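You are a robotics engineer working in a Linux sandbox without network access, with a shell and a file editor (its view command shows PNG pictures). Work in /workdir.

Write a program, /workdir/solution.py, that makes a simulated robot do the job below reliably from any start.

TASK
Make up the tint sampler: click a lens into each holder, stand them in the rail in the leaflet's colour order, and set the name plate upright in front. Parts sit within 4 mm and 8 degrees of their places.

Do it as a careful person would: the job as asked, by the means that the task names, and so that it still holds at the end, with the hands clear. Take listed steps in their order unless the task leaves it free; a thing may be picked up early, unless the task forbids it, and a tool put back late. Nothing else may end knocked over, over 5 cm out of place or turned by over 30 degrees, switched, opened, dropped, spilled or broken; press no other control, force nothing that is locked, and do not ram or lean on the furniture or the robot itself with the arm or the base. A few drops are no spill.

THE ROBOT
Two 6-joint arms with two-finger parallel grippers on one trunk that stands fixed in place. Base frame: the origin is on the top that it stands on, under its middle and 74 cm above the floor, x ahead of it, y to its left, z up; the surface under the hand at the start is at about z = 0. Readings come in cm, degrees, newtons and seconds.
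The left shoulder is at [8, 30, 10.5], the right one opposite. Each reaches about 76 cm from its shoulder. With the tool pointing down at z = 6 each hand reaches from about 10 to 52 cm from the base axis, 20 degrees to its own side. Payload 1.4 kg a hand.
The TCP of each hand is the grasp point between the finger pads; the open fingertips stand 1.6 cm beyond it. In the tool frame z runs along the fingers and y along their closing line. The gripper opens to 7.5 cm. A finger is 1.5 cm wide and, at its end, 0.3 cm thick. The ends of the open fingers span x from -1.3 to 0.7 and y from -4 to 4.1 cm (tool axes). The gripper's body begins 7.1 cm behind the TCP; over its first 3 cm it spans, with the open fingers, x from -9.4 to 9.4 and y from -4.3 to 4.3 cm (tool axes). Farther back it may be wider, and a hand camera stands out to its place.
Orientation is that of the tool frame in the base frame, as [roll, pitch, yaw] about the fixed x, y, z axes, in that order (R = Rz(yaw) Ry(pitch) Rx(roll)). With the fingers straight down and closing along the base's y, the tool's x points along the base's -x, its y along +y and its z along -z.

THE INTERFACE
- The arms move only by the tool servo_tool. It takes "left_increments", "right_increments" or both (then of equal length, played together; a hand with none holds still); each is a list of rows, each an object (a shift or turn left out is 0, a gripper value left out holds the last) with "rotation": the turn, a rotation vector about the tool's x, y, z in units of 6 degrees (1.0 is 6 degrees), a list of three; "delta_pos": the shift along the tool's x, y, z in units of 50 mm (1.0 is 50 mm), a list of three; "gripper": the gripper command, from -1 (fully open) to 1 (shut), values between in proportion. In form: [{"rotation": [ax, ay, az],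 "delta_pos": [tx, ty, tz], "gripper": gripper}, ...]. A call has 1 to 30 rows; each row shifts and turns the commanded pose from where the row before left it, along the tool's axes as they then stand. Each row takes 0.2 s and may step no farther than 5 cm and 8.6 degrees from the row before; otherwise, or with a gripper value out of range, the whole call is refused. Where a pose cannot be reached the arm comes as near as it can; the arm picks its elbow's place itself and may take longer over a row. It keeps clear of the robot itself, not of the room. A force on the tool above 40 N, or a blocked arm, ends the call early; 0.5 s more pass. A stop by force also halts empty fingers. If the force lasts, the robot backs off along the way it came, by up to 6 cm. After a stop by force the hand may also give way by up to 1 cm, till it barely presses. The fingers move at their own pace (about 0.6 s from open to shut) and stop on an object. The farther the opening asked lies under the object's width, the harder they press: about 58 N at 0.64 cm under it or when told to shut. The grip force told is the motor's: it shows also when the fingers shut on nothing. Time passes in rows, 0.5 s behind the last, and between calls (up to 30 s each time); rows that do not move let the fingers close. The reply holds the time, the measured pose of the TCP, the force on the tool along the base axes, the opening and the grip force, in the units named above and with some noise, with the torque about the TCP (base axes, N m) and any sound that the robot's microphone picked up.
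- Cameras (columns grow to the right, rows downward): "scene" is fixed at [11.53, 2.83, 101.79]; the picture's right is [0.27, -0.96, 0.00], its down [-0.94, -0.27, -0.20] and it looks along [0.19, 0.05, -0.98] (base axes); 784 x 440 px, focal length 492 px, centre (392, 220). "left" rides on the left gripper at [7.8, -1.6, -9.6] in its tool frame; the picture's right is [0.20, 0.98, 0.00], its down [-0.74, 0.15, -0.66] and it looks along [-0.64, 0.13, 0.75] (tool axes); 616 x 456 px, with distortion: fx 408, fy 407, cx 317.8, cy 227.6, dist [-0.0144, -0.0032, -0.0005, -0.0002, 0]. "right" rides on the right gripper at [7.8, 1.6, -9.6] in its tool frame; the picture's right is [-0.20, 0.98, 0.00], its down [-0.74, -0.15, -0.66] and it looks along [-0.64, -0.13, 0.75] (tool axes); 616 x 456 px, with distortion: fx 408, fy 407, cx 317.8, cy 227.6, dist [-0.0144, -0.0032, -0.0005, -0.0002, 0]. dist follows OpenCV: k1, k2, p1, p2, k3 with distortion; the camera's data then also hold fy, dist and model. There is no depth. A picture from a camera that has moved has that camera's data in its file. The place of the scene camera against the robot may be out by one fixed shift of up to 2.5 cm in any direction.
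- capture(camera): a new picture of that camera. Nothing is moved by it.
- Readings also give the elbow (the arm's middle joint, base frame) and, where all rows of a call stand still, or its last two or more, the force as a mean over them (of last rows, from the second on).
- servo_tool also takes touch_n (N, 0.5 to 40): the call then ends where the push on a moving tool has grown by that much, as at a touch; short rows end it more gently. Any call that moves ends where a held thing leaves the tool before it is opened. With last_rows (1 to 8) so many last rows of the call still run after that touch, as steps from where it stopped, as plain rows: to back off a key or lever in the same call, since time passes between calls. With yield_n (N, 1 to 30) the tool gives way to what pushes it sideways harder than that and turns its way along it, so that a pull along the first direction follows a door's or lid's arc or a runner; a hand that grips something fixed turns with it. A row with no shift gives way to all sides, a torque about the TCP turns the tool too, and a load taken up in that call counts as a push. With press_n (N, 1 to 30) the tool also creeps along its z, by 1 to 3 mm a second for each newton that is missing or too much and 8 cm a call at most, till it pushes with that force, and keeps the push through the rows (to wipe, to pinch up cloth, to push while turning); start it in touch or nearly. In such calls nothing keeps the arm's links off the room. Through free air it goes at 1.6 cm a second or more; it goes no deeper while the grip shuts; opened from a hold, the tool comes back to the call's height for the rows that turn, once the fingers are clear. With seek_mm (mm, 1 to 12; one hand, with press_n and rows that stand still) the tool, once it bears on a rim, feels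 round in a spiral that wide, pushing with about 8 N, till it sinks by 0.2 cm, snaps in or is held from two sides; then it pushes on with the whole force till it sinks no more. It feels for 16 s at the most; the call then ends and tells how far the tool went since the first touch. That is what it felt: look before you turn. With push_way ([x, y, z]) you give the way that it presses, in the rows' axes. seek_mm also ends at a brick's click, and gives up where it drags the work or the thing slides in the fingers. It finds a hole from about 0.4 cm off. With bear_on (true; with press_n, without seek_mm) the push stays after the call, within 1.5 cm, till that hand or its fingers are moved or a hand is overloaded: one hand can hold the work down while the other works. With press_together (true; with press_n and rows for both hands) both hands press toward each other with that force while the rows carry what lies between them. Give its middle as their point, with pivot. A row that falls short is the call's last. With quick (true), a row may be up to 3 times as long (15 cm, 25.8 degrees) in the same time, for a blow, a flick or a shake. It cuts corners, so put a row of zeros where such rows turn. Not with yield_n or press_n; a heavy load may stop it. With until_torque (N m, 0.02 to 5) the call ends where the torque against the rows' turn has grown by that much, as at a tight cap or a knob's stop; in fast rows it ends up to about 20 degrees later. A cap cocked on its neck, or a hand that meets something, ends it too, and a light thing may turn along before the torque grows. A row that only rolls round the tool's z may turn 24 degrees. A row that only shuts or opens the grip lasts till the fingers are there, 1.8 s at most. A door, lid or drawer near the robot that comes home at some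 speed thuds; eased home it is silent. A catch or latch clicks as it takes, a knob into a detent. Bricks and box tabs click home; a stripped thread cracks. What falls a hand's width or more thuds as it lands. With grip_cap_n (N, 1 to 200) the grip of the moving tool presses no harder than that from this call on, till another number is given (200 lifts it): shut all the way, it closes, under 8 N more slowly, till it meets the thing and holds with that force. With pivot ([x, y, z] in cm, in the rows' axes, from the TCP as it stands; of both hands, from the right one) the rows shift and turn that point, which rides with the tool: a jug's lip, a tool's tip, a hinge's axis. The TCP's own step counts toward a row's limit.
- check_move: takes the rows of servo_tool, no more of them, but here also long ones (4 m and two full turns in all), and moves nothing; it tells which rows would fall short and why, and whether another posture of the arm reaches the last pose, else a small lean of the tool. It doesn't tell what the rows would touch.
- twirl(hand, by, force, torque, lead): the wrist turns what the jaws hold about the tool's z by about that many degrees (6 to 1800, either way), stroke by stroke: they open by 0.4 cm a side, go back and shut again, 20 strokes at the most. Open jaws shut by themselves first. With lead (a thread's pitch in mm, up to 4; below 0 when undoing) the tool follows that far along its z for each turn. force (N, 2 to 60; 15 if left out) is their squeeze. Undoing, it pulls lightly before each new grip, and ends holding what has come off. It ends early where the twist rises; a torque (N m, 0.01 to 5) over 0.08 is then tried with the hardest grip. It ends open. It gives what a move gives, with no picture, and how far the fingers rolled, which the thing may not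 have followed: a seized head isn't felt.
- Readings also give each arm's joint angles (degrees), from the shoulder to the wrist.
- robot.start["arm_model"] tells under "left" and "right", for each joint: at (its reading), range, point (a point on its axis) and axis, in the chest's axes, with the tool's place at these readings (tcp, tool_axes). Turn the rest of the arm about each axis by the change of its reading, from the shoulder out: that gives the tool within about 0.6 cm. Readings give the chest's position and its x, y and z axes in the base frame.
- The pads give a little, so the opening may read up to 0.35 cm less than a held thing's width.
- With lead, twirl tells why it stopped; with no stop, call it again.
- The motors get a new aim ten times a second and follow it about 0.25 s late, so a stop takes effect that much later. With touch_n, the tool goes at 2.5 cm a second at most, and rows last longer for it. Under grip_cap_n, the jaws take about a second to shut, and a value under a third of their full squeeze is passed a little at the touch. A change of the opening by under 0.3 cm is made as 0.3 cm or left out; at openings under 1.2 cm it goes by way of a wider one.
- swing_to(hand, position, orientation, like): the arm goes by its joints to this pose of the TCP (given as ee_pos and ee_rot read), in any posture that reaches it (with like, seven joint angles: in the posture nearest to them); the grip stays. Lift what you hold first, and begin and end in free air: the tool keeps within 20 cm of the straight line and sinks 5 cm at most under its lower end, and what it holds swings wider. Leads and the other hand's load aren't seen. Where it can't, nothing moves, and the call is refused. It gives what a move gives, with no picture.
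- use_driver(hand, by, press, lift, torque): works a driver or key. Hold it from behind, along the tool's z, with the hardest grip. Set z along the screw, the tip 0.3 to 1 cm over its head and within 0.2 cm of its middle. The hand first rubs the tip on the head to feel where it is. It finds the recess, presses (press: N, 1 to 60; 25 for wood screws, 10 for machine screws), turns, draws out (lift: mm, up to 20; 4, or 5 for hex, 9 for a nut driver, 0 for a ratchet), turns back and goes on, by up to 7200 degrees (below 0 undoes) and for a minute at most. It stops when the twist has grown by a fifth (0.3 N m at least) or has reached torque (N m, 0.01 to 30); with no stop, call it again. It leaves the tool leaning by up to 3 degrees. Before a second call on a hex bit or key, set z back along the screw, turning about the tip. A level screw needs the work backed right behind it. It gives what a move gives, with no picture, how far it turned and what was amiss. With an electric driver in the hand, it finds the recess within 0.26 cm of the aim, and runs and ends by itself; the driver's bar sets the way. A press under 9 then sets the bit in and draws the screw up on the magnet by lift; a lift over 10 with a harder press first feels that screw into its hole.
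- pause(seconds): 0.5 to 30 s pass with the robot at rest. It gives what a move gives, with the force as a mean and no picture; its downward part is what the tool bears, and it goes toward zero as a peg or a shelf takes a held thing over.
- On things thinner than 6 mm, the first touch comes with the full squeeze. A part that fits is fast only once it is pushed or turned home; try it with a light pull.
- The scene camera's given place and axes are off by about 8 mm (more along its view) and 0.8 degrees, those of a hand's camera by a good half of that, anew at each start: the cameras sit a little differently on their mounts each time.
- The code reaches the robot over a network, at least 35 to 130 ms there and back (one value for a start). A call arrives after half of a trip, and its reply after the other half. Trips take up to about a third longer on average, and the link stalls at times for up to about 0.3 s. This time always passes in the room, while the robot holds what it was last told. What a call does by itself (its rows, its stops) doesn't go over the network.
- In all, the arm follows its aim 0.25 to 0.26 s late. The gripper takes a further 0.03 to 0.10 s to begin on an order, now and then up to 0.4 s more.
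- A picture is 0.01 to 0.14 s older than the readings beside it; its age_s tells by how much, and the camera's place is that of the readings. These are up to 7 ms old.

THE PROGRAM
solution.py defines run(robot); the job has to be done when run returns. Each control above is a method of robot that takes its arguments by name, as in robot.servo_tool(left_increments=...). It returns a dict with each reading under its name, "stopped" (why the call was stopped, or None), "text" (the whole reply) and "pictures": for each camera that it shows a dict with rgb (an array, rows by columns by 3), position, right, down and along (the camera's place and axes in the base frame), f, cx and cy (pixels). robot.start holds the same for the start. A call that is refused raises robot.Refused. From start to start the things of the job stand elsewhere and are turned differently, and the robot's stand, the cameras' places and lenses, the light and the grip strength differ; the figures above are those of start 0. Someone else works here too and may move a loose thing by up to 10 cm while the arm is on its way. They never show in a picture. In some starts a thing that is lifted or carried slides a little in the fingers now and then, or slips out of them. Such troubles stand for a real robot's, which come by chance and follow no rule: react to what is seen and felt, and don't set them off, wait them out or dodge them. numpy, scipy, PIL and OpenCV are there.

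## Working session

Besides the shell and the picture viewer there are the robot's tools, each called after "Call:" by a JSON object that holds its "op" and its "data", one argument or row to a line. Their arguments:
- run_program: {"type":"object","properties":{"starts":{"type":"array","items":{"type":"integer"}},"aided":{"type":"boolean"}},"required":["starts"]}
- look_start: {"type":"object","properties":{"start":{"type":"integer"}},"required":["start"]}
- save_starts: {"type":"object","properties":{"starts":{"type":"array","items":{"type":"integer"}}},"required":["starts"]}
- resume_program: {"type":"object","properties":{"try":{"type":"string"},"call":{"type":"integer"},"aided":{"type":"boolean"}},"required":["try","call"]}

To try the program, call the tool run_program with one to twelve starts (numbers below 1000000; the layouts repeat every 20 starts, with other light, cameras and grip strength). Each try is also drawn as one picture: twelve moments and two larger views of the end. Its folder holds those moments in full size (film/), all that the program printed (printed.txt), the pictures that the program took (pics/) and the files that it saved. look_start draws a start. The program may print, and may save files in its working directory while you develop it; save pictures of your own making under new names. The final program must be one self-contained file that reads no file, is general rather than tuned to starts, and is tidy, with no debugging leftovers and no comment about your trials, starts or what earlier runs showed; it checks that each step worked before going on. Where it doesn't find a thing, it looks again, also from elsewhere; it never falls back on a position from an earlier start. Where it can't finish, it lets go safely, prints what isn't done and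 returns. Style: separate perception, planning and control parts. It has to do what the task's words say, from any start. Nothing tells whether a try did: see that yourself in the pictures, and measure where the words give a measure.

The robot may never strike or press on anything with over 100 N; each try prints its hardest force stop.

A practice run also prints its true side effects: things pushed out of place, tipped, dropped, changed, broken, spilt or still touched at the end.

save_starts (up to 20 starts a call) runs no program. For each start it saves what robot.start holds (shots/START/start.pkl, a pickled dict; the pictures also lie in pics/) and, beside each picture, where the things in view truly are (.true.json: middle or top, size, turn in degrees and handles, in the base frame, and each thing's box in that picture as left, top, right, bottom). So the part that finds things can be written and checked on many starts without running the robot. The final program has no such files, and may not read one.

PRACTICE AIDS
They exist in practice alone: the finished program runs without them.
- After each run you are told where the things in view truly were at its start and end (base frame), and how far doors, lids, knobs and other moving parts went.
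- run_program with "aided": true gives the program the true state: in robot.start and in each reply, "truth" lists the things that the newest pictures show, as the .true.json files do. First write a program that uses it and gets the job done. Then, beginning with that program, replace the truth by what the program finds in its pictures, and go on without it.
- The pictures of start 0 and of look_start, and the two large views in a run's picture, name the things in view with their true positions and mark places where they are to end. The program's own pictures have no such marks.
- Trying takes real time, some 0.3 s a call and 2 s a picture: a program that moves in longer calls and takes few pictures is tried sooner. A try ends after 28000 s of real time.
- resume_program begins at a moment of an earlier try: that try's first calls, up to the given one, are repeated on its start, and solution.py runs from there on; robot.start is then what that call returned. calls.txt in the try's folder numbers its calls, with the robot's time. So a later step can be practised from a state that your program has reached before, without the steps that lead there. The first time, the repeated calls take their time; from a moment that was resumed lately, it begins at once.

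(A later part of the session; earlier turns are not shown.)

```bash
cd /workdir/dev; wc -l p*.py spy.py; cat mk.sh; cat p1_geom.py p2_shapes.py
```

```text
    88 p1_geom.py
   339 p2_shapes.py
   156 p35_model.py
   248 p3_view.py
   327 p4_find.py
    58 p5_leaflet.py
   167 p65_moves.py
   131 p6_plan.py
   212 p7_control.py
   369 p8_job.py
    27 pc.py
    59 spy.py
  2181 total
#!/bin/bash
# builds core.py from the parts; with arguments also ../solution.py = core + those files
cd /workdir/dev; cat p1_geom.py p2_shapes.py p3_view.py p35_model.py p4_find.py $(ls p5_*.py 2>/dev/null) p6_plan.py p65_moves.py p7_control.py $(ls p8_*.py 2>/dev/null) > core.py
if [ -n "$1" ]; then cat core.py "$@" > ../solution.py; fi
"""Make up the tint sampler: lenses into holders, holders into the rail, name plate in front.

Lengths are in cm and angles in degrees unless a name says otherwise.  A pose is a 4x4 matrix.
The file has four parts: shapes of the things, perception, planning and control, and the job itself.
"""
import itertools
from collections import namedtuple

import cv2
import numpy as np
from scipy import ndimage
from scipy.optimize import least_squares, linear_sum_assignment
from scipy.spatial import ConvexHull
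from scipy.spatial.transform import Rotation


# ======================================================================================
# Geometry
# ======================================================================================

X, Y, Z = np.eye(3)


def pose(rotation=None, place=(0.0, 0.0, 0.0)):
    result = np.eye(4)
    if rotation is not None:
        result[:3, :3] = rotation
    result[:3, 3] = place
    return result


def turn(vector):
    """Rotation matrix of a rotation vector in degrees."""
    return cv2.Rodrigues(np.radians(np.asarray(vector, float)))[0]


def turn_of(rotation):
    return np.degrees(Rotation.from_matrix(rotation).as_rotvec())


def inverse(frame):
    return pose(frame[:3, :3].T, -frame[:3, :3].T @ frame[:3, 3])


def carry(frame, points):
    return np.asarray(points, float) @ frame[:3, :3].T + frame[:3, 3]


def shifted(frame, shift):
    return pose(frame[:3, :3], frame[:3, 3] + shift)


def nudged(frame, step):
    """The frame shifted by step[:3] and turned about its origin by step[3:], both in its own axes."""
    return frame @ pose(turn(step[3:]), step[:3])


def step_between(first, second):
    """The step that nudges the first frame into the second."""
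    between = inverse(first) @ second
    return np.r_[between[:3, 3], turn_of(between[:3, :3])]


def flat_pose(x, y, z, yaw=0.0):
    return pose(turn(Z * yaw), (x, y, z))


def yaw_of(frame):
    return float(np.degrees(np.arctan2(frame[1, 0], frame[0, 0])))


def wrapped(angle, period=360.0):
    return (angle + period / 2) % period - period / 2


def unit(vectors):
    vectors = np.asarray(vectors, float)
    return vectors / np.maximum(np.linalg.norm(vectors, axis=-1, keepdims=True), 1e-9)


def sample_line(start, end, spacing, margin=0.0):
    """Evenly spread points on a line and the line's direction at each."""
    start, end = np.asarray(start, float), np.asarray(end, float)
    length = np.linalg.norm(end - start)
    count = max(1, int(round((length - 2 * margin) / spacing)))
    along = margin + (np.arange(count) + 0.5) / count * (length - 2 * margin)
    way = (end - start) / length
    return start + along[:, None] * way, np.tile(way, (count, 1))


# ======================================================================================
# Shapes of the things
# ======================================================================================

BOARD_HALF = (14.5, 40.0)
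BOARD_FACE_HALF = (14.32, 39.83)
BOARD_TOP = 0.9
PEDESTAL_TOP = 2.1
PEDESTAL_RADIUS = 1.3

LENS_RADIUS = 2.09
LENS_THICKNESS = 0.4
LENS_RIM = 0.29

RING_RADIUS = 2.64
RING_HOLE = 1.87
RING_MOUTH = 2.28
RING_LEDGE = 0.476
HOLDER_THICKNESS = 0.8
HANDLE_HALF_WIDTH = 0.696
HANDLE_END = 7.98
HANDLE_FOOT = 0.02
HANDLE_TOP = 0.745
TAPER = (0.205, 0.126, 0.06)
RING_BEVEL = 0.092
FOOT_BEVEL = 0.052

PLATE_HALF_LENGTH = 6.0
PLATE_HALF_THICKNESS = 0.15
PLATE_HEIGHT = 3.4
STRIPE = (3.05, 3.37)
STRIPE_HALF_LENGTH = 5.956
REST_HALF = (6.59, 0.8)
REST_HEIGHT = 0.99

# The stand.  All places are given in its frame, which lies on the table under its middle,
# x away from the robot and y along the rail.
SLOTS = 7
STAND_BEHIND_BOARD_MIDDLE = 7.5
BASE_HALF = (4.95, 20.97)
BASE_TOP = 2.5
BASE_BEVEL = 0.08
BASE_FOOT = 0.05
RAIL_HALF_LENGTH = 20.31
RAIL_FRONT = -1.9
SLOT_PITCH = 5.8
SLOT_HALF_WIDTH = 0.735
SLOT_CHAMFER = 0.38
SLOT_FLOOR = 2.08
FRONT_WALL_END = 3.28
BACK_WALL_END = 5.08
BACK_WALL_FACE = 2.79
BACK_WALL_REAR = 1.97
FRONT_WALL_FACE = 3.63
FRONT_WALL_OUTSIDE = 4.24
PLATE_SLOT_X = -4.0
PLATE_BOX_HALF = (0.71, 6.71)
PLATE_MOUTH_HALF = (0.35, 6.22)
PLATE_BOX_TOP = 3.49

# The slots lean back by 45 degrees: SLOT_UP runs up a slot, SLOT_OUT out of its back wall.
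SLOT_UP = unit([1.0, 0.0, 1.0])
SLOT_OUT = unit([-1.0, 0.0, 1.0])

# A finger's outline in the tool frame, y counted outward from half the opening.
FINGER_OUTLINE = np.array([[-4.21, 0.10, -3.0], [-0.65, -0.04, 1.24], [0.59, -0.02, 1.46],
                           [0.73, 0.21, 1.40], [0.81, 0.65, -1.42], [0.87, 1.46, -3.5]])
PAD_OUTLINE = np.array([[0.81, 0, -1.42], [0.73, 0, 1.4], [0.6, 0, 1.48], [-0.65, 0, 1.26], [-4.21, 0, -3.0]])
FINGER_ROOT = np.array([[0.9, 2.75, -6.2], [0.9, 2.85, -9.0], [0.9, 0.2, -9.0], [-6.0, 0.2, -5.0]])


class Solid:
    """A convex body that hides what lies behind it."""

    def __init__(self, corners):
        self.corners = np.asarray(corners, float)
        self.planes = np.unique(ConvexHull(corners).equations.round(6), axis=0)

    def distance(self, points):
        """How far the nearest of the points keeps off, at the least; negative inside."""
        return (points @ self.planes[:, :3].T + self.planes[:, 3]).max(1).min()

    def hides(self, eye, points, grown=-0.03):
        at_eye = self.planes[:, :3] @ eye + self.planes[:, 3] - grown
        at_point = points @ self.planes[:, :3].T + self.planes[:, 3] - grown
        with np.errstate(divide='ignore', invalid='ignore'):
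            crossing = at_eye / (at_eye - at_point)
        enters = np.where((at_eye > 0) & (at_point < 0), crossing, 0.0).max(1)
        leaves = np.where((at_eye < 0) & (at_point > 0), crossing, 1.0).min(1)
        return (enters < leaves) & ~((at_eye > 0) & (at_point > 0)).any(1)


class Outlined(Solid):
    """A convex body that also knows its edges."""

    def __init__(self, corners, spacing):
        super().__init__(corners)
        corners, lines = self.corners, []
        touching = np.abs(corners @ self.planes[:, :3].T + self.planes[:, 3]) < 1e-4
        for first, second in itertools.combinations(range(len(corners)), 2):
            faces = self.planes[touching[first] & touching[second]]
            if len(faces) == 2:
                points, ways = sample_line(corners[first], corners[second], spacing, 0.04)
                left_first = np.cross(faces[0, :3], faces[1, :3]) @ ways[0] > 0
                lines.append((points, ways, np.tile(faces if left_first else faces[::-1], (len(points), 1, 1))))
        self.points, self.ways, self.faces = joined(lines)

    def outline(self, eye):
        """The edges against the background, with the body on their left."""
        left, right = (self.faces @ np.r_[eye, 1] > 0).T
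        return self.points[left != right], (self.ways * np.where(left, 1, -1)[:, None])[left != right]

    def creases(self, eye):
        """The edges between two faces that are both well in view."""
        facing = (self.faces[..., :3] * unit(eye - self.points)[:, None]).sum(2).min(1) > 0.05
        return self.points[facing], self.ways[facing]


def box_corners(xs, ys, zs):
    return np.array(list(itertools.product(xs, ys, zs)), float)


def circle(radius, count):
    angle = (np.arange(count) + 0.5) * 2 * np.pi / count
    radial = np.c_[np.cos(angle), np.sin(angle), np.zeros(count)]
    return radius * radial, np.cross(Z, radial)


def polygon(corners, spacing, margin=0.0, closed=True):
    corners = [np.asarray(corner, float) for corner in corners]
    ends = zip(corners, corners[1:] + corners[:1]) if closed else zip(corners, corners[1:])
    return joined([sample_line(start, end, spacing, margin) for start, end in ends])


def rectangle(half, z, spacing, margin=0.0, x=0.0):
    signs = ((1, -1), (1, 1), (-1, 1), (-1, -1))
    return polygon([(x + i * half[0], j * half[1], z) for i, j in signs], spacing, margin)


def joined(parts):
    return tuple(np.concatenate(column) for column in zip(*parts))


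def with_contrast(lines, contrast):
    """Contrast 1: darker on the left of the line's direction, seen from above; 0: not known."""
    return lines[0], lines[1], np.full(len(lines[0]), float(contrast))


def wall_silhouette(lines, low, high, eye):
    """The outline of an upright wall: its foot where it faces the eye, else its top."""
    points, ways = lines
    facing = ((eye - points) * np.cross(ways, Z)).sum(1) > 0
    near, far = (low, high) if eye[2] > (low + high) / 2 else (high, low)
    return points + np.where(facing, near, far)[:, None] * Z, ways


def disc(radius, low, high):
    points = circle(radius, 16)[0]
    return Solid(np.r_[points + Z * low, points + Z * high])


def beside_line(xs, inner, outer, z):
    """Pairs of points to both sides of a stretch of the x axis."""
    return np.array([[(x, side * inner, z), (x, side * outer, z)] for x in xs for side in (1, -1)])


def around_circle(inner, outer, z):
    radial = circle(1.0, 16)[0]
    return np.stack([inner * radial, outer * radial], 1) + Z * z


# A loose thing's shape has solids, edges, and probes: pairs of points, the first on a dark or tinted
# part of it and the second on the pale board beside it.  Its yaws are those to try when searching.

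class LensShape:
    """Origin in the middle of the lens."""

    probes = around_circle(1.7, 2.6, 0.0)
    yaws = (0,)

    def __init__(self):
        self.rim = circle(LENS_RADIUS, 56)
        self.solids = [disc(LENS_RADIUS, -LENS_THICKNESS / 2, LENS_THICKNESS / 2)]

    def edges(self, eye):
        return with_contrast(wall_silhouette(self.rim, -LENS_RIM / 2, LENS_RIM / 2, eye), 1)


class HolderShape:
    """Origin under the middle of the ring, recess up, the handle along -x."""

    probes = np.r_[around_circle(2.3, 3.5, 0.4), beside_line(np.linspace(-7.4, -3.8, 6), 0.0, 1.5, 0.4)]
    yaws = range(0, 360, 6)

    def __init__(self, filled):
        self.filled = filled
        points, ways = circle(RING_RADIUS, 64)
        free = (points[:, 0] > 0) | (np.abs(points[:, 1]) > HANDLE_HALF_WIDTH + 0.15)
        self.outer = points[free], ways[free]
        points, ways = circle(RING_HOLE, 40)
        self.hole = points, -ways
        across, through = np.array([-1, 1]) * HANDLE_HALF_WIDTH, np.array([HANDLE_FOOT, HANDLE_TOP])
        tapered = np.array([1, -1])
        self.handle = Outlined(np.r_[box_corners((-RING_RADIUS, TAPER[0] - HANDLE_END), across, through),
                                     box_corners([-HANDLE_END], across + tapered * TAPER[1],
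                                                 through + tapered * TAPER[2])], 0.2)
        self.solids = [self.handle, disc(RING_RADIUS, 0.0, HOLDER_THICKNESS)]

    def edges(self, eye):
        points, ways = wall_silhouette(self.outer, FOOT_BEVEL, HOLDER_THICKNESS - RING_BEVEL, eye)
        seen = ~self.handle.hides(eye, points)
        parts = [(points[seen], ways[seen])]
        points, ways = self.handle.outline(eye)
        seen = (points[:, 0] < -RING_RADIUS - 0.3) & ~self.solids[1].hides(eye, points, 0.1)
        parts.append((points[seen], ways[seen]))
        if not self.filled:
            points, ways = wall_silhouette(self.hole, 0.0, RING_LEDGE, eye)
            seen = np.ones(len(points), bool)
            for height, radius in ((HOLDER_THICKNESS, RING_MOUTH - 0.1), (RING_LEDGE, RING_HOLE + 0.01)):
                share = (height - points[:, 2]) / (eye[2] - points[:, 2])
                seen &= np.linalg.norm((points + share[:, None] * (eye - points))[:, :2], axis=1) < radius
            parts.append((points[seen], ways[seen]))
        return with_contrast(joined(parts), 1)


class PlateShape:
    """Origin under the middle of the plate, x along it.  Both faces bear lettering and a dark stripe."""

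    probes = beside_line(np.linspace(-5.5, 5.5, 12), 0.3, 2.6, 1.7)
    yaws = range(-90, 90, 4)

    def __init__(self):
        length, thickness = np.array([-1, 1]) * PLATE_HALF_LENGTH, np.array([-1, 1]) * PLATE_HALF_THICKNESS
        self.solids = [Outlined(box_corners(length, thickness, (0, PLATE_HEIGHT)), 0.15)]

    def edges(self, eye):
        points, ways = self.solids[0].creases(eye)
        at_ends = np.abs(ways[:, 0]) < 0.5
        points, ways = joined([self.solids[0].outline(eye), (points[at_ends], ways[at_ends])])
        above_rest = points[:, 2] > REST_HEIGHT + 0.3
        parts = [with_contrast((points[above_rest], ways[above_rest]), 0)]
        side = np.sign(eye[1])
        if abs(eye[1]) > 0.08 * np.linalg.norm(eye):
            corners = [(side * x, side * PLATE_HALF_THICKNESS, z) for x, z in (
                (STRIPE_HALF_LENGTH, STRIPE[0]), (-STRIPE_HALF_LENGTH, STRIPE[0]),
                (-STRIPE_HALF_LENGTH, STRIPE[1]), (STRIPE_HALF_LENGTH, STRIPE[1]))]
            parts.append(with_contrast(polygon(corners, 0.3), 1))
        return joined(parts)


class PropShape:
    """Something fixed that is only in the way: a lens's pedestal, or the block that the plate comes in."""

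    def __init__(self, solid):
        self.solids = [solid]


def in_rail(up, out, y):
    return up * SLOT_UP + out * SLOT_OUT + y * Y


def slot_y(index):
    """Slots are counted from the left, as the robot faces the stand."""
    return ((SLOTS - 1) / 2 - index) * SLOT_PITCH


class StandShape:
    """The stand with the board that it is fixed to."""

    def __init__(self):
        end = RAIL_HALF_LENGTH
        shoulder = np.array([RAIL_FRONT, 0, FRONT_WALL_OUTSIDE / SLOT_OUT[2] + RAIL_FRONT])
        front = [np.array([RAIL_FRONT, 0, BASE_TOP]), shoulder, in_rail(FRONT_WALL_END, FRONT_WALL_OUTSIDE, 0),
                 in_rail(FRONT_WALL_END, FRONT_WALL_FACE + 0.2, 0)]
        back = [in_rail(BACK_WALL_END, BACK_WALL_FACE, 0), in_rail(BACK_WALL_END, BACK_WALL_REAR, 0)]
        back.append(np.array([back[1][0], 0, BASE_TOP]))
        feet = [np.array([x, 0, BASE_TOP]) for x in (front[3][0], -1.3)]
        self.solids = [Solid(box_corners((-BASE_HALF[0], BASE_HALF[0]), (-BASE_HALF[1], BASE_HALF[1]),
                                         (BOARD_TOP, BASE_TOP))),
                       Solid(box_corners(PLATE_SLOT_X + np.array([-1, 1]) * PLATE_BOX_HALF[0],
                                         (-PLATE_BOX_HALF[1], PLATE_BOX_HALF[1]), (BASE_TOP, PLATE_BOX_TOP))),
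                       Solid([p + s * end * Y for p in front + feet[:1] for s in (-1, 1)]),
                       Solid([p + s * end * Y for p in back + feet[1:] for s in (-1, 1)])]
        lines = [sample_line(p - end * Y, p + end * Y, 0.8, 0.3) for p in front[:3] + back[:2]]
        for side in (-1, 1):
            lines.append(polygon([p + side * end * Y for p in front[:3]], 0.3, 0.15, closed=False))
            lines.append(polygon([p + side * end * Y for p in back], 0.3, 0.15, closed=False))
        borders = [end] + [slot_y(i) + s * SLOT_HALF_WIDTH for i in range(SLOTS) for s in (1, -1)] + [-end]
        for left, right in zip(borders[::2], borders[1::2]):
            side = [(SLOT_FLOOR, left), (BACK_WALL_END - SLOT_CHAMFER, left), (BACK_WALL_END, left - SLOT_CHAMFER),
                    (BACK_WALL_END, right + SLOT_CHAMFER), (BACK_WALL_END - SLOT_CHAMFER, right), (SLOT_FLOOR, right)]
            self.solids.append(Solid([in_rail(up, out, y) for up, y in side
                                      for out in (BACK_WALL_FACE, FRONT_WALL_FACE)]))
            face = [in_rail(up, FRONT_WALL_FACE, y) for up, y in side]
            lines += [polygon(face[:3], 0.25, 0.08, closed=False), sample_line(face[2], face[3], 0.7, 0.2),
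                      polygon(face[3:], 0.25, 0.08, closed=False)]
        lines += [rectangle(PLATE_BOX_HALF, PLATE_BOX_TOP, 0.4, 0.15, PLATE_SLOT_X),
                  rectangle(PLATE_MOUTH_HALF, PLATE_BOX_TOP, 0.4, 0.1, PLATE_SLOT_X)]
        points, ways = rectangle(BOARD_FACE_HALF, BOARD_TOP, 1.0, 0.5, -STAND_BEHIND_BOARD_MIDDLE)
        self.fixed_lines = joined([with_contrast(joined(lines), 0), with_contrast((points, -ways), 1)])
        self.base = rectangle(BASE_HALF, 0.0, 0.6, 0.3)

    def edges(self, eye):
        base = with_contrast(wall_silhouette(self.base, BOARD_TOP + BASE_FOOT, BASE_TOP - BASE_BEVEL, eye), 1)
        points, ways, contrast = joined([self.fixed_lines, base])
        seen = ~np.any([solid.hides(eye, points, -0.12 if i == 0 else -0.03) for i, solid in enumerate(self.solids)], axis=0)
        return points[seen], ways[seen], contrast[seen]


class FingersShape:
    """Both fingers at one opening, in the tool frame."""

    def __init__(self, gap):
        self.gap = gap
        self.solids = []

    def corners(self, side, outline=FINGER_OUTLINE):
        return (outline + Y * self.gap / 2) * [1, side, 1]

    def edges(self, eye):
        parts = []
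        for side in (1, -1):
            corners = self.corners(side)
            inner_face_seen = self.gap > 1.0 and side * eye[1] < self.gap / 2 - 0.7
            for i in range(0 if inner_face_seen else 2, len(corners) - 1):
                points, ways = sample_line(corners[i], corners[i + 1], 0.12 if i == 2 else 0.25, 0.06)
                parts.append((points, -side * ways))
        return with_contrast(joined(parts), 1)


def hand_points(gap):
    """Points on the fingers and on the underside of the gripper's body, in the tool frame."""
    outer_edge = [(-0.65, 0.25, 1.24), (-4.2, 1.3, -3.0)]
    finger = np.r_[polygon(np.r_[FINGER_ROOT[3:], FINGER_OUTLINE, FINGER_ROOT[:1]], 0.6, closed=False)[0],
                   polygon(outer_edge, 0.6, closed=False)[0], FINGER_OUTLINE[1:4], outer_edge[:1]] + Y * gap / 2
    body = box_corners(np.linspace(-9.4, 9.4, 11), np.linspace(-4.3, 4.3, 5), [-7.1])
    return np.r_[finger, finger * [1, -1, 1], body]
```

```bash
cd /workdir/dev; cat p3_view.py p35_model.py
```

```text
# ======================================================================================
# Perception: fitting shapes to pictures
# ======================================================================================

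EDGE_NOISE_PX = 1.0
EDGE_SPACING_PX = 4.0
LEAST_EDGE_STRENGTH = 3.0
MOUNT_SPREAD = np.array([0.8, 0.8, 1.4, 0.6, 0.6, 0.6])


def stated_camera_pose(picture):
    axes = np.array([picture['right'], picture['down'], picture['along']]).T
    return pose(Rotation.from_matrix(axes).as_matrix(), picture['position'])


class View:
    """One picture of a hand camera."""

    def __init__(self, picture):
        self.rgb = np.asarray(picture['rgb'])
        self.height, self.width = self.rgb.shape[:2]
        self.focal = np.array([picture['f'], picture.get('fy', picture['f'])], float)
        self.centre = np.array([picture['cx'], picture['cy']], float)
        self.distortion = np.array(picture.get('dist', np.zeros(5)), float)
        self.smooth = cv2.GaussianBlur(self.rgb.astype(np.float32), (0, 0), 0.6)
        self.paleness = np.log(self.smooth.min(2) + 15.0)
        self.blocked = np.zeros((self.height, self.width), np.uint8)

    def project(self, points):
        """Pixels of points given in the camera's frame; far outside the picture for points beside it."""
        depth = points[..., 2]
        x, y = (points[..., i] / np.maximum(depth, 1e-3) for i in (0, 1))
        square = np.minimum(x * x + y * y, 2.0)
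        k1, k2, p1, p2, k3 = self.distortion
        scale = 1 + square * (k1 + square * (k2 + square * k3))
        xc, yc = np.clip(x, -1.5, 1.5), np.clip(y, -1.5, 1.5)
        bent = np.stack([x * scale + 2 * p1 * xc * yc + p2 * (square + 2 * xc * xc),
                         y * scale + 2 * p2 * xc * yc + p1 * (square + 2 * yc * yc)], -1)
        return np.where(depth[..., None] > 0.5, np.clip(bent, -20, 20), -20.0) * self.focal + self.centre

    def shows(self, pixels, margin=3):
        column, row = np.round(pixels[..., 0]).astype(int), np.round(pixels[..., 1]).astype(int)
        inside = (column >= margin) & (row >= margin) & (column < self.width - margin) & (row < self.height - margin)
        return inside & (self.blocked[np.where(inside, row, 0), np.where(inside, column, 0)] == 0)

    def block(self, points, margin=4):
        """Hide the convex hull of points in the camera's frame."""
        hull = cv2.convexHull(np.round(self.project(points)).astype(np.int32))
        cv2.fillConvexPoly(self.blocked, hull, 1)
        cv2.polylines(self.blocked, [hull], True, 1, 2 * margin)

    @staticmethod
    def sample(image, pixels):
        grid = np.asarray(pixels, np.float32).reshape(len(pixels), -1, 2)
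        values = cv2.remap(image, grid[..., 0], grid[..., 1], cv2.INTER_LINEAR, borderMode=cv2.BORDER_REPLICATE)
        return values.reshape(np.shape(pixels)[:-1] + image.shape[2:])

    def pixels_and_normals(self, points, ways):
        pixels = self.project(points)
        along = unit(self.project(points + 0.01 * ways) - pixels)
        return pixels, np.c_[-along[:, 1], along[:, 0]]

    def find_edges(self, pixels, normals, contrast, reach):
        """How far along each normal the likeliest edge lies, and its strength."""
        steps = np.arange(-reach - 1, reach + 1.01, 0.5)
        line = pixels[:, None] + steps[None, :, None] * normals[:, None]
        sideways = np.c_[normals[:, 1], -normals[:, 0]][:, None]
        profile = np.mean([self.sample(self.smooth, line + side * sideways) for side in (-1.2, 0, 1.2)], axis=0)
        slope = np.sqrt(((profile[:, 2:] - profile[:, :-2]) ** 2).mean(2))
        palest = profile.min(2)
        slope[(palest[:, 2:] - palest[:, :-2]) * contrast[:, None] < 0] = 0
        middle = slope[:, 1:-1]
        is_peak = (middle >= slope[:, 2:]) & (middle >= slope[:, :-2])
        nearness = np.exp(-0.5 * (steps[2:-2] / (0.7 * reach)) ** 2)
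        merit = is_peak * np.minimum(middle, 16 + 0.2 * middle) * nearness
        best, each = merit.argmax(1), np.arange(len(pixels))
        before, peak, after = slope[each, best], slope[each, best + 1], slope[each, best + 2]
        offset = steps[best + 2] + 0.25 * (before - after) / np.minimum(before - 2 * peak + after, -1e-6)
        found = merit.max(1) > 0
        return np.where(found, offset, 0.0), np.where(found, peak, 0.0)


class Body:
    """A shape at a pose.  Its slack tells how far it may be off along and about its own axes."""

    def __init__(self, shape, frame, slack=(0, 0, 0, 0, 0, 0)):
        self.shape = shape
        self.frame = frame
        self.slack = np.array(slack, float)
        self.seen = 0
        self.support = 0.0


def visible_edges(view, camera, body, bodies):
    """The edge points of a body, in its own frame, that the camera should see."""
    to_body = inverse(body.frame) @ camera
    points, ways, contrast = body.shape.edges(to_body[:3, 3])
    pixels = view.project(carry(inverse(to_body), points))
    travelled = np.cumsum(np.minimum(np.linalg.norm(np.diff(pixels, axis=0, prepend=-99), axis=1), EDGE_SPACING_PX))
    seen = view.shows(pixels) & (np.diff(travelled // EDGE_SPACING_PX, prepend=-1) > 0)
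    points, ways, contrast = points[seen], ways[seen], contrast[seen]
    seen = np.ones(len(points), bool)
    for other in bodies:
        if other is not body and len(points):
            to_other = inverse(other.frame)
            eye, there = carry(to_other, camera[:3, 3]), carry(to_other @ body.frame, points)
            for solid in other.shape.solids:
                seen &= ~solid.hides(eye, there, 0.08)
    return points[seen], ways[seen], contrast[seen]


def outline_merits(view, points, ways, contrast, moved, blur):
    """How well an outline, given in the camera's frame, lies on the picture in each of its moved places."""
    paleness = cv2.GaussianBlur(view.paleness, (0, 0), 0.7 * blur)
    across = 1.2 * blur * view.pixels_and_normals(points, ways)[1]
    pixels = view.project(moved)
    rise = view.sample(paleness, pixels + across) - view.sample(paleness, pixels - across)
    return (np.clip(np.where(contrast != 0, rise, np.abs(rise) / 2), -0.2, 0.45) * view.shows(pixels)).sum(1)


def coarse_shift(view, camera, bodies, reach, hiders=(), rolls=(0.0,)):
    """The turn of the camera, up to reach pixels, that lays the bodies' outlines best on the picture."""
    lines = []
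    for body in bodies:
        points, ways, contrast = visible_edges(view, camera, body, list(bodies) + list(hiders))
        to_camera = inverse(camera) @ body.frame
        known = contrast != 0
        lines.append((carry(to_camera, points[known]), ways[known] @ to_camera[:3, :3].T, contrast[known]))
    points, ways, contrast = joined(lines)
    if len(points) < 8:
        return np.zeros(6)
    step = max(1.5, reach / 14)
    grid = np.arange(-reach, reach + 0.1, step) / view.focal[0]
    turns = np.array(list(itertools.product(grid, grid, np.radians(rolls))))
    moved = np.einsum('pi,kij->kpj', points, Rotation.from_rotvec(turns).as_matrix())
    merit = outline_merits(view, points, ways, contrast, moved, step)
    merit *= 1 - 0.15 * (turns[:, :2] ** 2).sum(1) / grid[-1] ** 2
    return np.r_[0, 0, 0, np.degrees(turns[merit.argmax()])]


def coarse_nudge(view, camera, body, reach, hiders=()):
    """The nudge of a body, up to reach along and about its axes, that lays its outline best on the picture."""
    points, ways, contrast = visible_edges(view, camera, body, hiders)
    if len(points) < 8:
        return np.zeros(6)
    steps = np.array(list(itertools.product(*[np.linspace(-r, r, 13 if r else 1) for r in reach])))
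    to_camera = inverse(camera) @ body.frame
    rotations = Rotation.from_rotvec(steps[:, 3:], degrees=True).as_matrix()
    moved = carry(to_camera, np.einsum('kij,pj->kpi', rotations, points) + steps[:, None, :3])
    merit = outline_merits(view, carry(to_camera, points), ways @ to_camera[:3, :3].T, contrast, moved, 2.0)
    return steps[merit.argmax()]


def fit_bodies(view, camera, certainty, bodies, reaches=(8, 5, 3, 2), hiders=(), start=None):
    """Move the camera and the bodies that have slack until the bodies' edges lie on the picture's.

    certainty is the information matrix of the camera's pose, or None for a camera that is known.
    Returns the camera's pose and the information that the picture gave about it.
    """
    loose = [np.flatnonzero(body.slack) for body in bodies]
    columns = np.cumsum([6] + [len(axes) for axes in loose])
    prior = np.diag(np.concatenate([np.zeros(6)] + [b.slack[axes] ** -2.0 for b, axes in zip(bodies, loose)]))
    prior[:6, :6] = 1e9 * np.eye(6) if certainty is None else certainty
    expected_camera, expected = camera, [body.frame for body in bodies]
    camera = camera if start is None else start
    gained = np.zeros_like(prior)
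    for reach in reaches:
        matches = [match_edges(view, camera, body, list(bodies) + list(hiders), reach) for body in bodies]
        for _ in range(4):
            gained, pull = np.zeros_like(prior), np.zeros(len(prior))
            for i, (body, (points, targets, normals)) in enumerate(zip(bodies, matches)):
                misfit, by_camera, by_body = edge_misfit(view, camera, body, points, targets, normals)
                weight = 1 / (1 + (misfit / (0.3 * reach)) ** 2) ** 2 / EDGE_NOISE_PX ** 2
                where = np.r_[0:6, columns[i]:columns[i + 1]]
                slope = np.c_[by_camera, by_body[:, loose[i]]]
                gained[np.ix_(where, where)] += slope.T @ (weight[:, None] * slope)
                pull[where] += slope.T @ (weight * misfit)
                body.support = np.sum(np.abs(misfit) < 1.0) / max(body.seen, 1)
            drift = np.concatenate([step_between(expected_camera, camera)] + [
                step_between(frame, body.frame)[axes] for frame, body, axes in zip(expected, bodies, loose)])
            change = -np.linalg.solve(gained + prior, pull + prior @ drift)
            camera = nudged(camera, change[:6])
            for i, body in enumerate(bodies):
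                step = np.zeros(6)
                step[loose[i]] = change[columns[i]:columns[i + 1]]
                body.frame = nudged(body.frame, step)
    rest = (gained + prior)[6:, 6:]
    return camera, gained[:6, :6] - gained[:6, 6:] @ np.linalg.solve(rest, gained[6:, :6])


def match_edges(view, camera, body, bodies, reach):
    points, ways, contrast = visible_edges(view, camera, body, bodies)
    body.seen = len(points)
    if not len(points):
        return points, np.zeros((0, 2)), np.zeros((0, 2))
    to_camera = inverse(camera) @ body.frame
    pixels, normals = view.pixels_and_normals(carry(to_camera, points), ways @ to_camera[:3, :3].T)
    offset, strength = view.find_edges(pixels, normals, contrast, reach)
    targets = pixels + offset[:, None] * normals
    found = (strength > LEAST_EDGE_STRENGTH) & view.shows(targets)
    return points[found], targets[found], normals[found]


def edge_misfit(view, camera, body, points, targets, normals):
    """Distances in pixels from the edges found, and their slopes by a nudge of the camera and of the body."""
    to_camera = inverse(camera) @ body.frame
    seen = carry(to_camera, points)
    misfit = ((view.project(seen) - targets) * normals).sum(1)
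    scaled = normals * view.focal / seen[:, 2:]
    slope = np.c_[scaled, -(scaled * seen[:, :2]).sum(1) / seen[:, 2]]
    own_slope = slope @ to_camera[:3, :3]
    by_camera = -np.c_[slope, np.radians(np.cross(seen, slope))]
    return misfit, by_camera, np.c_[own_slope, np.radians(np.cross(points, own_slope))]


def block_fingers(view, mount, gap):
    fingers, to_camera = FingersShape(gap), inverse(mount)
    for side in (1, -1):
        view.block(carry(to_camera, fingers.corners(side)[:5]))
        upper = np.r_[FINGER_OUTLINE[[0, 4, 5]], [[0.6, 0.0, -1.42]], FINGER_ROOT]
        view.block(carry(to_camera, fingers.corners(side, upper)))
    view.block(carry(to_camera, box_corners((-3.0, 1.5), (-4.3, 4.3), (-8.0, -7.0))))


def fit_mount(pictures, stated):
    """The camera's true pose on the tool, from pictures of the fingers at known openings, and how well it fits."""
    views = [View(dict(picture, rgb=np.dstack([np.max(picture['rgb'], 2)] * 3))) for picture, _ in pictures]
    fingers = [Body(FingersShape(gap), np.eye(4)) for _, gap in pictures]
    across = np.linspace(-1.8, 1.8, 23)
    shifts = np.array(list(itertools.product(across, across, np.linspace(-2.5, 2.5, 11))))
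    merit = np.zeros(len(shifts))
    for view, body in zip(views, fingers):
        points, ways, contrast = (column[::3] for column in visible_edges(view, stated, body, []))
        points = carry(inverse(stated), points)
        merit += outline_merits(view, points, ways @ stated[:3, :3], contrast, points - shifts[:, None], 4.0)

    def misfits(step):
        edges = [edge_misfit(view, nudged(stated, step), body, *match)[0]
                 for view, body, match in zip(views, fingers, matches)]
        return np.concatenate(edges + [step / MOUNT_SPREAD])

    step = np.r_[shifts[merit.argmax()], 0, 0, 0]
    for reach in (9, 6, 4, 3, 2, 2):
        matches = [match_edges(view, nudged(stated, step), body, [], reach) for view, body in zip(views, fingers)]
        step = least_squares(misfits, step, loss='cauchy', f_scale=0.3 * reach).x
    return nudged(stated, step), np.sum(np.abs(misfits(step)[:-6]) < 1) / sum(body.seen for body in fingers)


# ======================================================================================
# Perception: where the arms truly are
# ======================================================================================

class Chain:
    """An arm's kinematics as its motors read them."""

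    def __init__(self, start, side):
        model = start['arm_model'][side]
        chest = pose(np.array(start['chest axes']).T, start['chest position'])
        self.moving = [i for i, (low, high) in enumerate(model['range']) if high > low]
        self.home = np.array(model['at'])[self.moving]
        self.limits = np.array(model['range'])[self.moving]
        self.points = carry(chest, np.array(model['point'])[self.moving])
        self.axes = unit(np.array(model['axis'])[self.moving] @ chest[:3, :3].T)
        self.tool = chest @ pose(Rotation.from_matrix(np.array(model['tool_axes']).T).as_matrix(), model['tcp'])
        self.shoulder = self.points[0] * [1, 1, 0]

    def forward(self, joints):
        """The tool's pose, and each joint's axis and a point on it."""
        link, axes, points = np.eye(4), [], []
        for point, axis, angle in zip(self.points, self.axes, joints - self.home):
            axes.append(link[:3, :3] @ axis)
            points.append(carry(link, point))
            rotation = turn(axis * angle)
            link = link @ pose(rotation, point - rotation @ point)
        return link @ self.tool, np.array(axes), np.array(points)

    def tool_and_slopes(self, joints):
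        """The tool's pose, and its nudge for a degree of each joint."""
        tool, axes, points = self.forward(joints)
        return tool, nudges_by_turns(tool, axes, points)

    def weight_torques(self, joints):
        """Roughly what the arm's own weight asks of each joint, in N m."""
        tool, axes, points = self.forward(joints)
        masses = ((2, (points[1] + points[2]) / 2, 1.2), (3, (points[2] + points[3]) / 2, 1.0),
                  (4, points[4], 0.5), (6, carry(tool, (1.0, 0.0, -9.0)), 0.9))
        torques = np.zeros(6)
        for bearers, place, kg in masses:
            lever = place - points[:bearers]
            torques[:bearers] += 0.0981 * kg * (axes[:bearers, 1] * lever[:, 0] - axes[:bearers, 0] * lever[:, 1])
        return torques

    def margin(self, joints):
        return float(np.minimum(joints - self.limits[:, 0], self.limits[:, 1] - joints).min())


def nudges_by_turns(frame, axes, points):
    """The nudge of a frame (one column each) for a turn of one degree about each axis."""
    shifts = np.radians(np.cross(axes, frame[:3, 3] - points))
    return np.r_[(shifts @ frame[:3, :3]).T, (axes @ frame[:3, :3]).T]


def passed_on(offset):
    """The matrix that turns a frame's nudge into that of a frame fixed to it at this offset."""
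    slides = np.r_[offset[:3, :3].T, np.zeros((3, 3))]
    return np.c_[slides, nudges_by_turns(offset, np.eye(3), np.zeros((3, 3)))]


def solve_joints(tool_and_slopes, target, joints):
    """Joint angles that put the tool at the target, or None."""
    weights = np.array([1, 1, 1, 0.35, 0.35, 0.35])
    for _ in range(30):
        tool, slopes = tool_and_slopes(joints)
        error = step_between(tool, target) * weights
        if np.abs(error).max() < 0.002:
            return joints
        slopes = slopes * weights[:, None]
        change = np.linalg.solve(slopes.T @ slopes + 1e-4 * np.eye(6), slopes.T @ error)
        joints = joints + change * min(1.0, 25 / np.abs(change).max())
    return None


class TrueArm:
    """A Kalman estimate, fed by the hand's camera, of how the arm differs from its readings."""

    OFFSET, SAG, BACKLASH, LOCAL, BASE, TOOL = (slice(i, i + 6) for i in range(0, 36, 6))
    LOCAL_SPREAD = np.array([0.06, 0.06, 0.06, 0.12, 0.12, 0.1])
    LOCAL_RANGE = 40.0
    PLAY = 0.17
    PICTURE_NOISE = np.array([0.015, 0.015, 0.02, 0.05, 0.05, 0.05])

    def __init__(self, chain, mount):
        self.chain = chain
        self.mount = mount
        self.joints = chain.home
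        self.foot = pose(place=chain.shoulder)
        self.play = np.zeros(6)
        self.state = np.zeros(36)
        self.state[self.SAG] = (0.0, 0.1, 0.05, 0.5, 0.5, 0.0)
        self.state[self.BACKLASH] = (-0.16, -0.03, -0.01, -0.05, -0.08, -0.05)
        spread = np.r_[[1.5, 1.5, 2.0, 2.5, 2.5, 2.0], [0.01, 0.15, 0.2, 0.6, 0.6, 0.3], [0.04] * 6,
                       self.LOCAL_SPREAD, [1.2, 1.2, 1.0, 0.7, 1.0, 1.0], [0.15, 0.15, 0.15, 0.4, 0.4, 0.4]]
        self.covariance = np.diag(spread ** 2)
        self.correct(chain.tool @ mount, np.diag(np.array([1.0, 1.0, 0.8, 5.0, 5.0, 5.0]) ** -2.0))

    def refer_to(self, frame):
        """From now on give all poses in this frame, whose place is known only roughly."""
        self.foot = inverse(frame) @ self.foot
        self.covariance[self.BASE, self.BASE] += np.diag([2.0, 2.0, 0.0, 0.0, 0.0, 3.0]) ** 2

    def follow(self, joints):
        """Take note that the motors have turned to these angles."""
        moved = joints - self.joints
        self.play = np.clip(self.play + moved / self.PLAY, -1, 1)
        self.joints = joints
        keep = np.ones(len(self.state))
        keep[self.LOCAL] = np.exp(-np.linalg.norm(moved) / self.LOCAL_RANGE)
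        self.state *= keep
        self.covariance *= np.outer(keep, keep)
        self.covariance[self.LOCAL, self.LOCAL] += np.diag((1 - keep[self.LOCAL] ** 2) * self.LOCAL_SPREAD ** 2)

    def motor_angles(self, joints):
        """The motors' angles for these joint angles, once the gears' play is taken up."""
        way = np.clip((joints - self.joints) / 0.02 + self.play, -1, 1)
        return joints - self.state[self.BACKLASH] * (way - self.play)

    def tool_and_slopes(self, joints):
        state = self.state
        true_joints = (joints + state[self.OFFSET] + state[self.LOCAL] + state[self.BACKLASH] * self.play
                       + state[self.SAG] * self.chain.weight_torques(joints))
        tool, slopes = self.chain.tool_and_slopes(true_joints)
        on_foot = shifted(tool, -self.chain.shoulder)
        return nudged(nudged(self.foot, state[self.BASE]) @ on_foot, state[self.TOOL]), slopes

    def tool(self):
        return self.tool_and_slopes(self.joints)[0]

    def camera(self):
        return self.tool() @ self.mount

    def camera_slopes(self):
        tool, by_joints = self.tool_and_slopes(self.joints)
        by_base = passed_on(inverse(self.foot) @ tool)
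        return passed_on(self.mount) @ np.c_[by_joints, by_joints * self.chain.weight_torques(self.joints),
                                             by_joints * self.play, by_joints, by_base, np.eye(6)]

    def camera_covariance(self):
        slopes = self.camera_slopes()
        return slopes @ self.covariance @ slopes.T + np.diag(self.PICTURE_NOISE ** 2)

    def correct(self, camera, information):
        """Learn from a measured pose of the camera."""
        noise = np.linalg.inv(information + 1e-4 * np.eye(6)) + np.diag(self.PICTURE_NOISE ** 2)
        surprise = step_between(self.camera(), camera)
        self.covariance *= np.clip(surprise @ np.linalg.solve(self.camera_covariance() + noise, surprise) / 30, 1, 4)
        before = self.state.copy()
        for _ in range(3):
            slopes = self.camera_slopes()
            gain = self.covariance @ slopes.T @ np.linalg.inv(slopes @ self.covariance @ slopes.T + noise)
            self.state = before + gain @ (step_between(self.camera(), camera) + slopes @ (self.state - before))
        rest = np.eye(len(before)) - gain @ slopes
        self.covariance = rest @ self.covariance @ rest.T + gain @ noise @ gain.T
```

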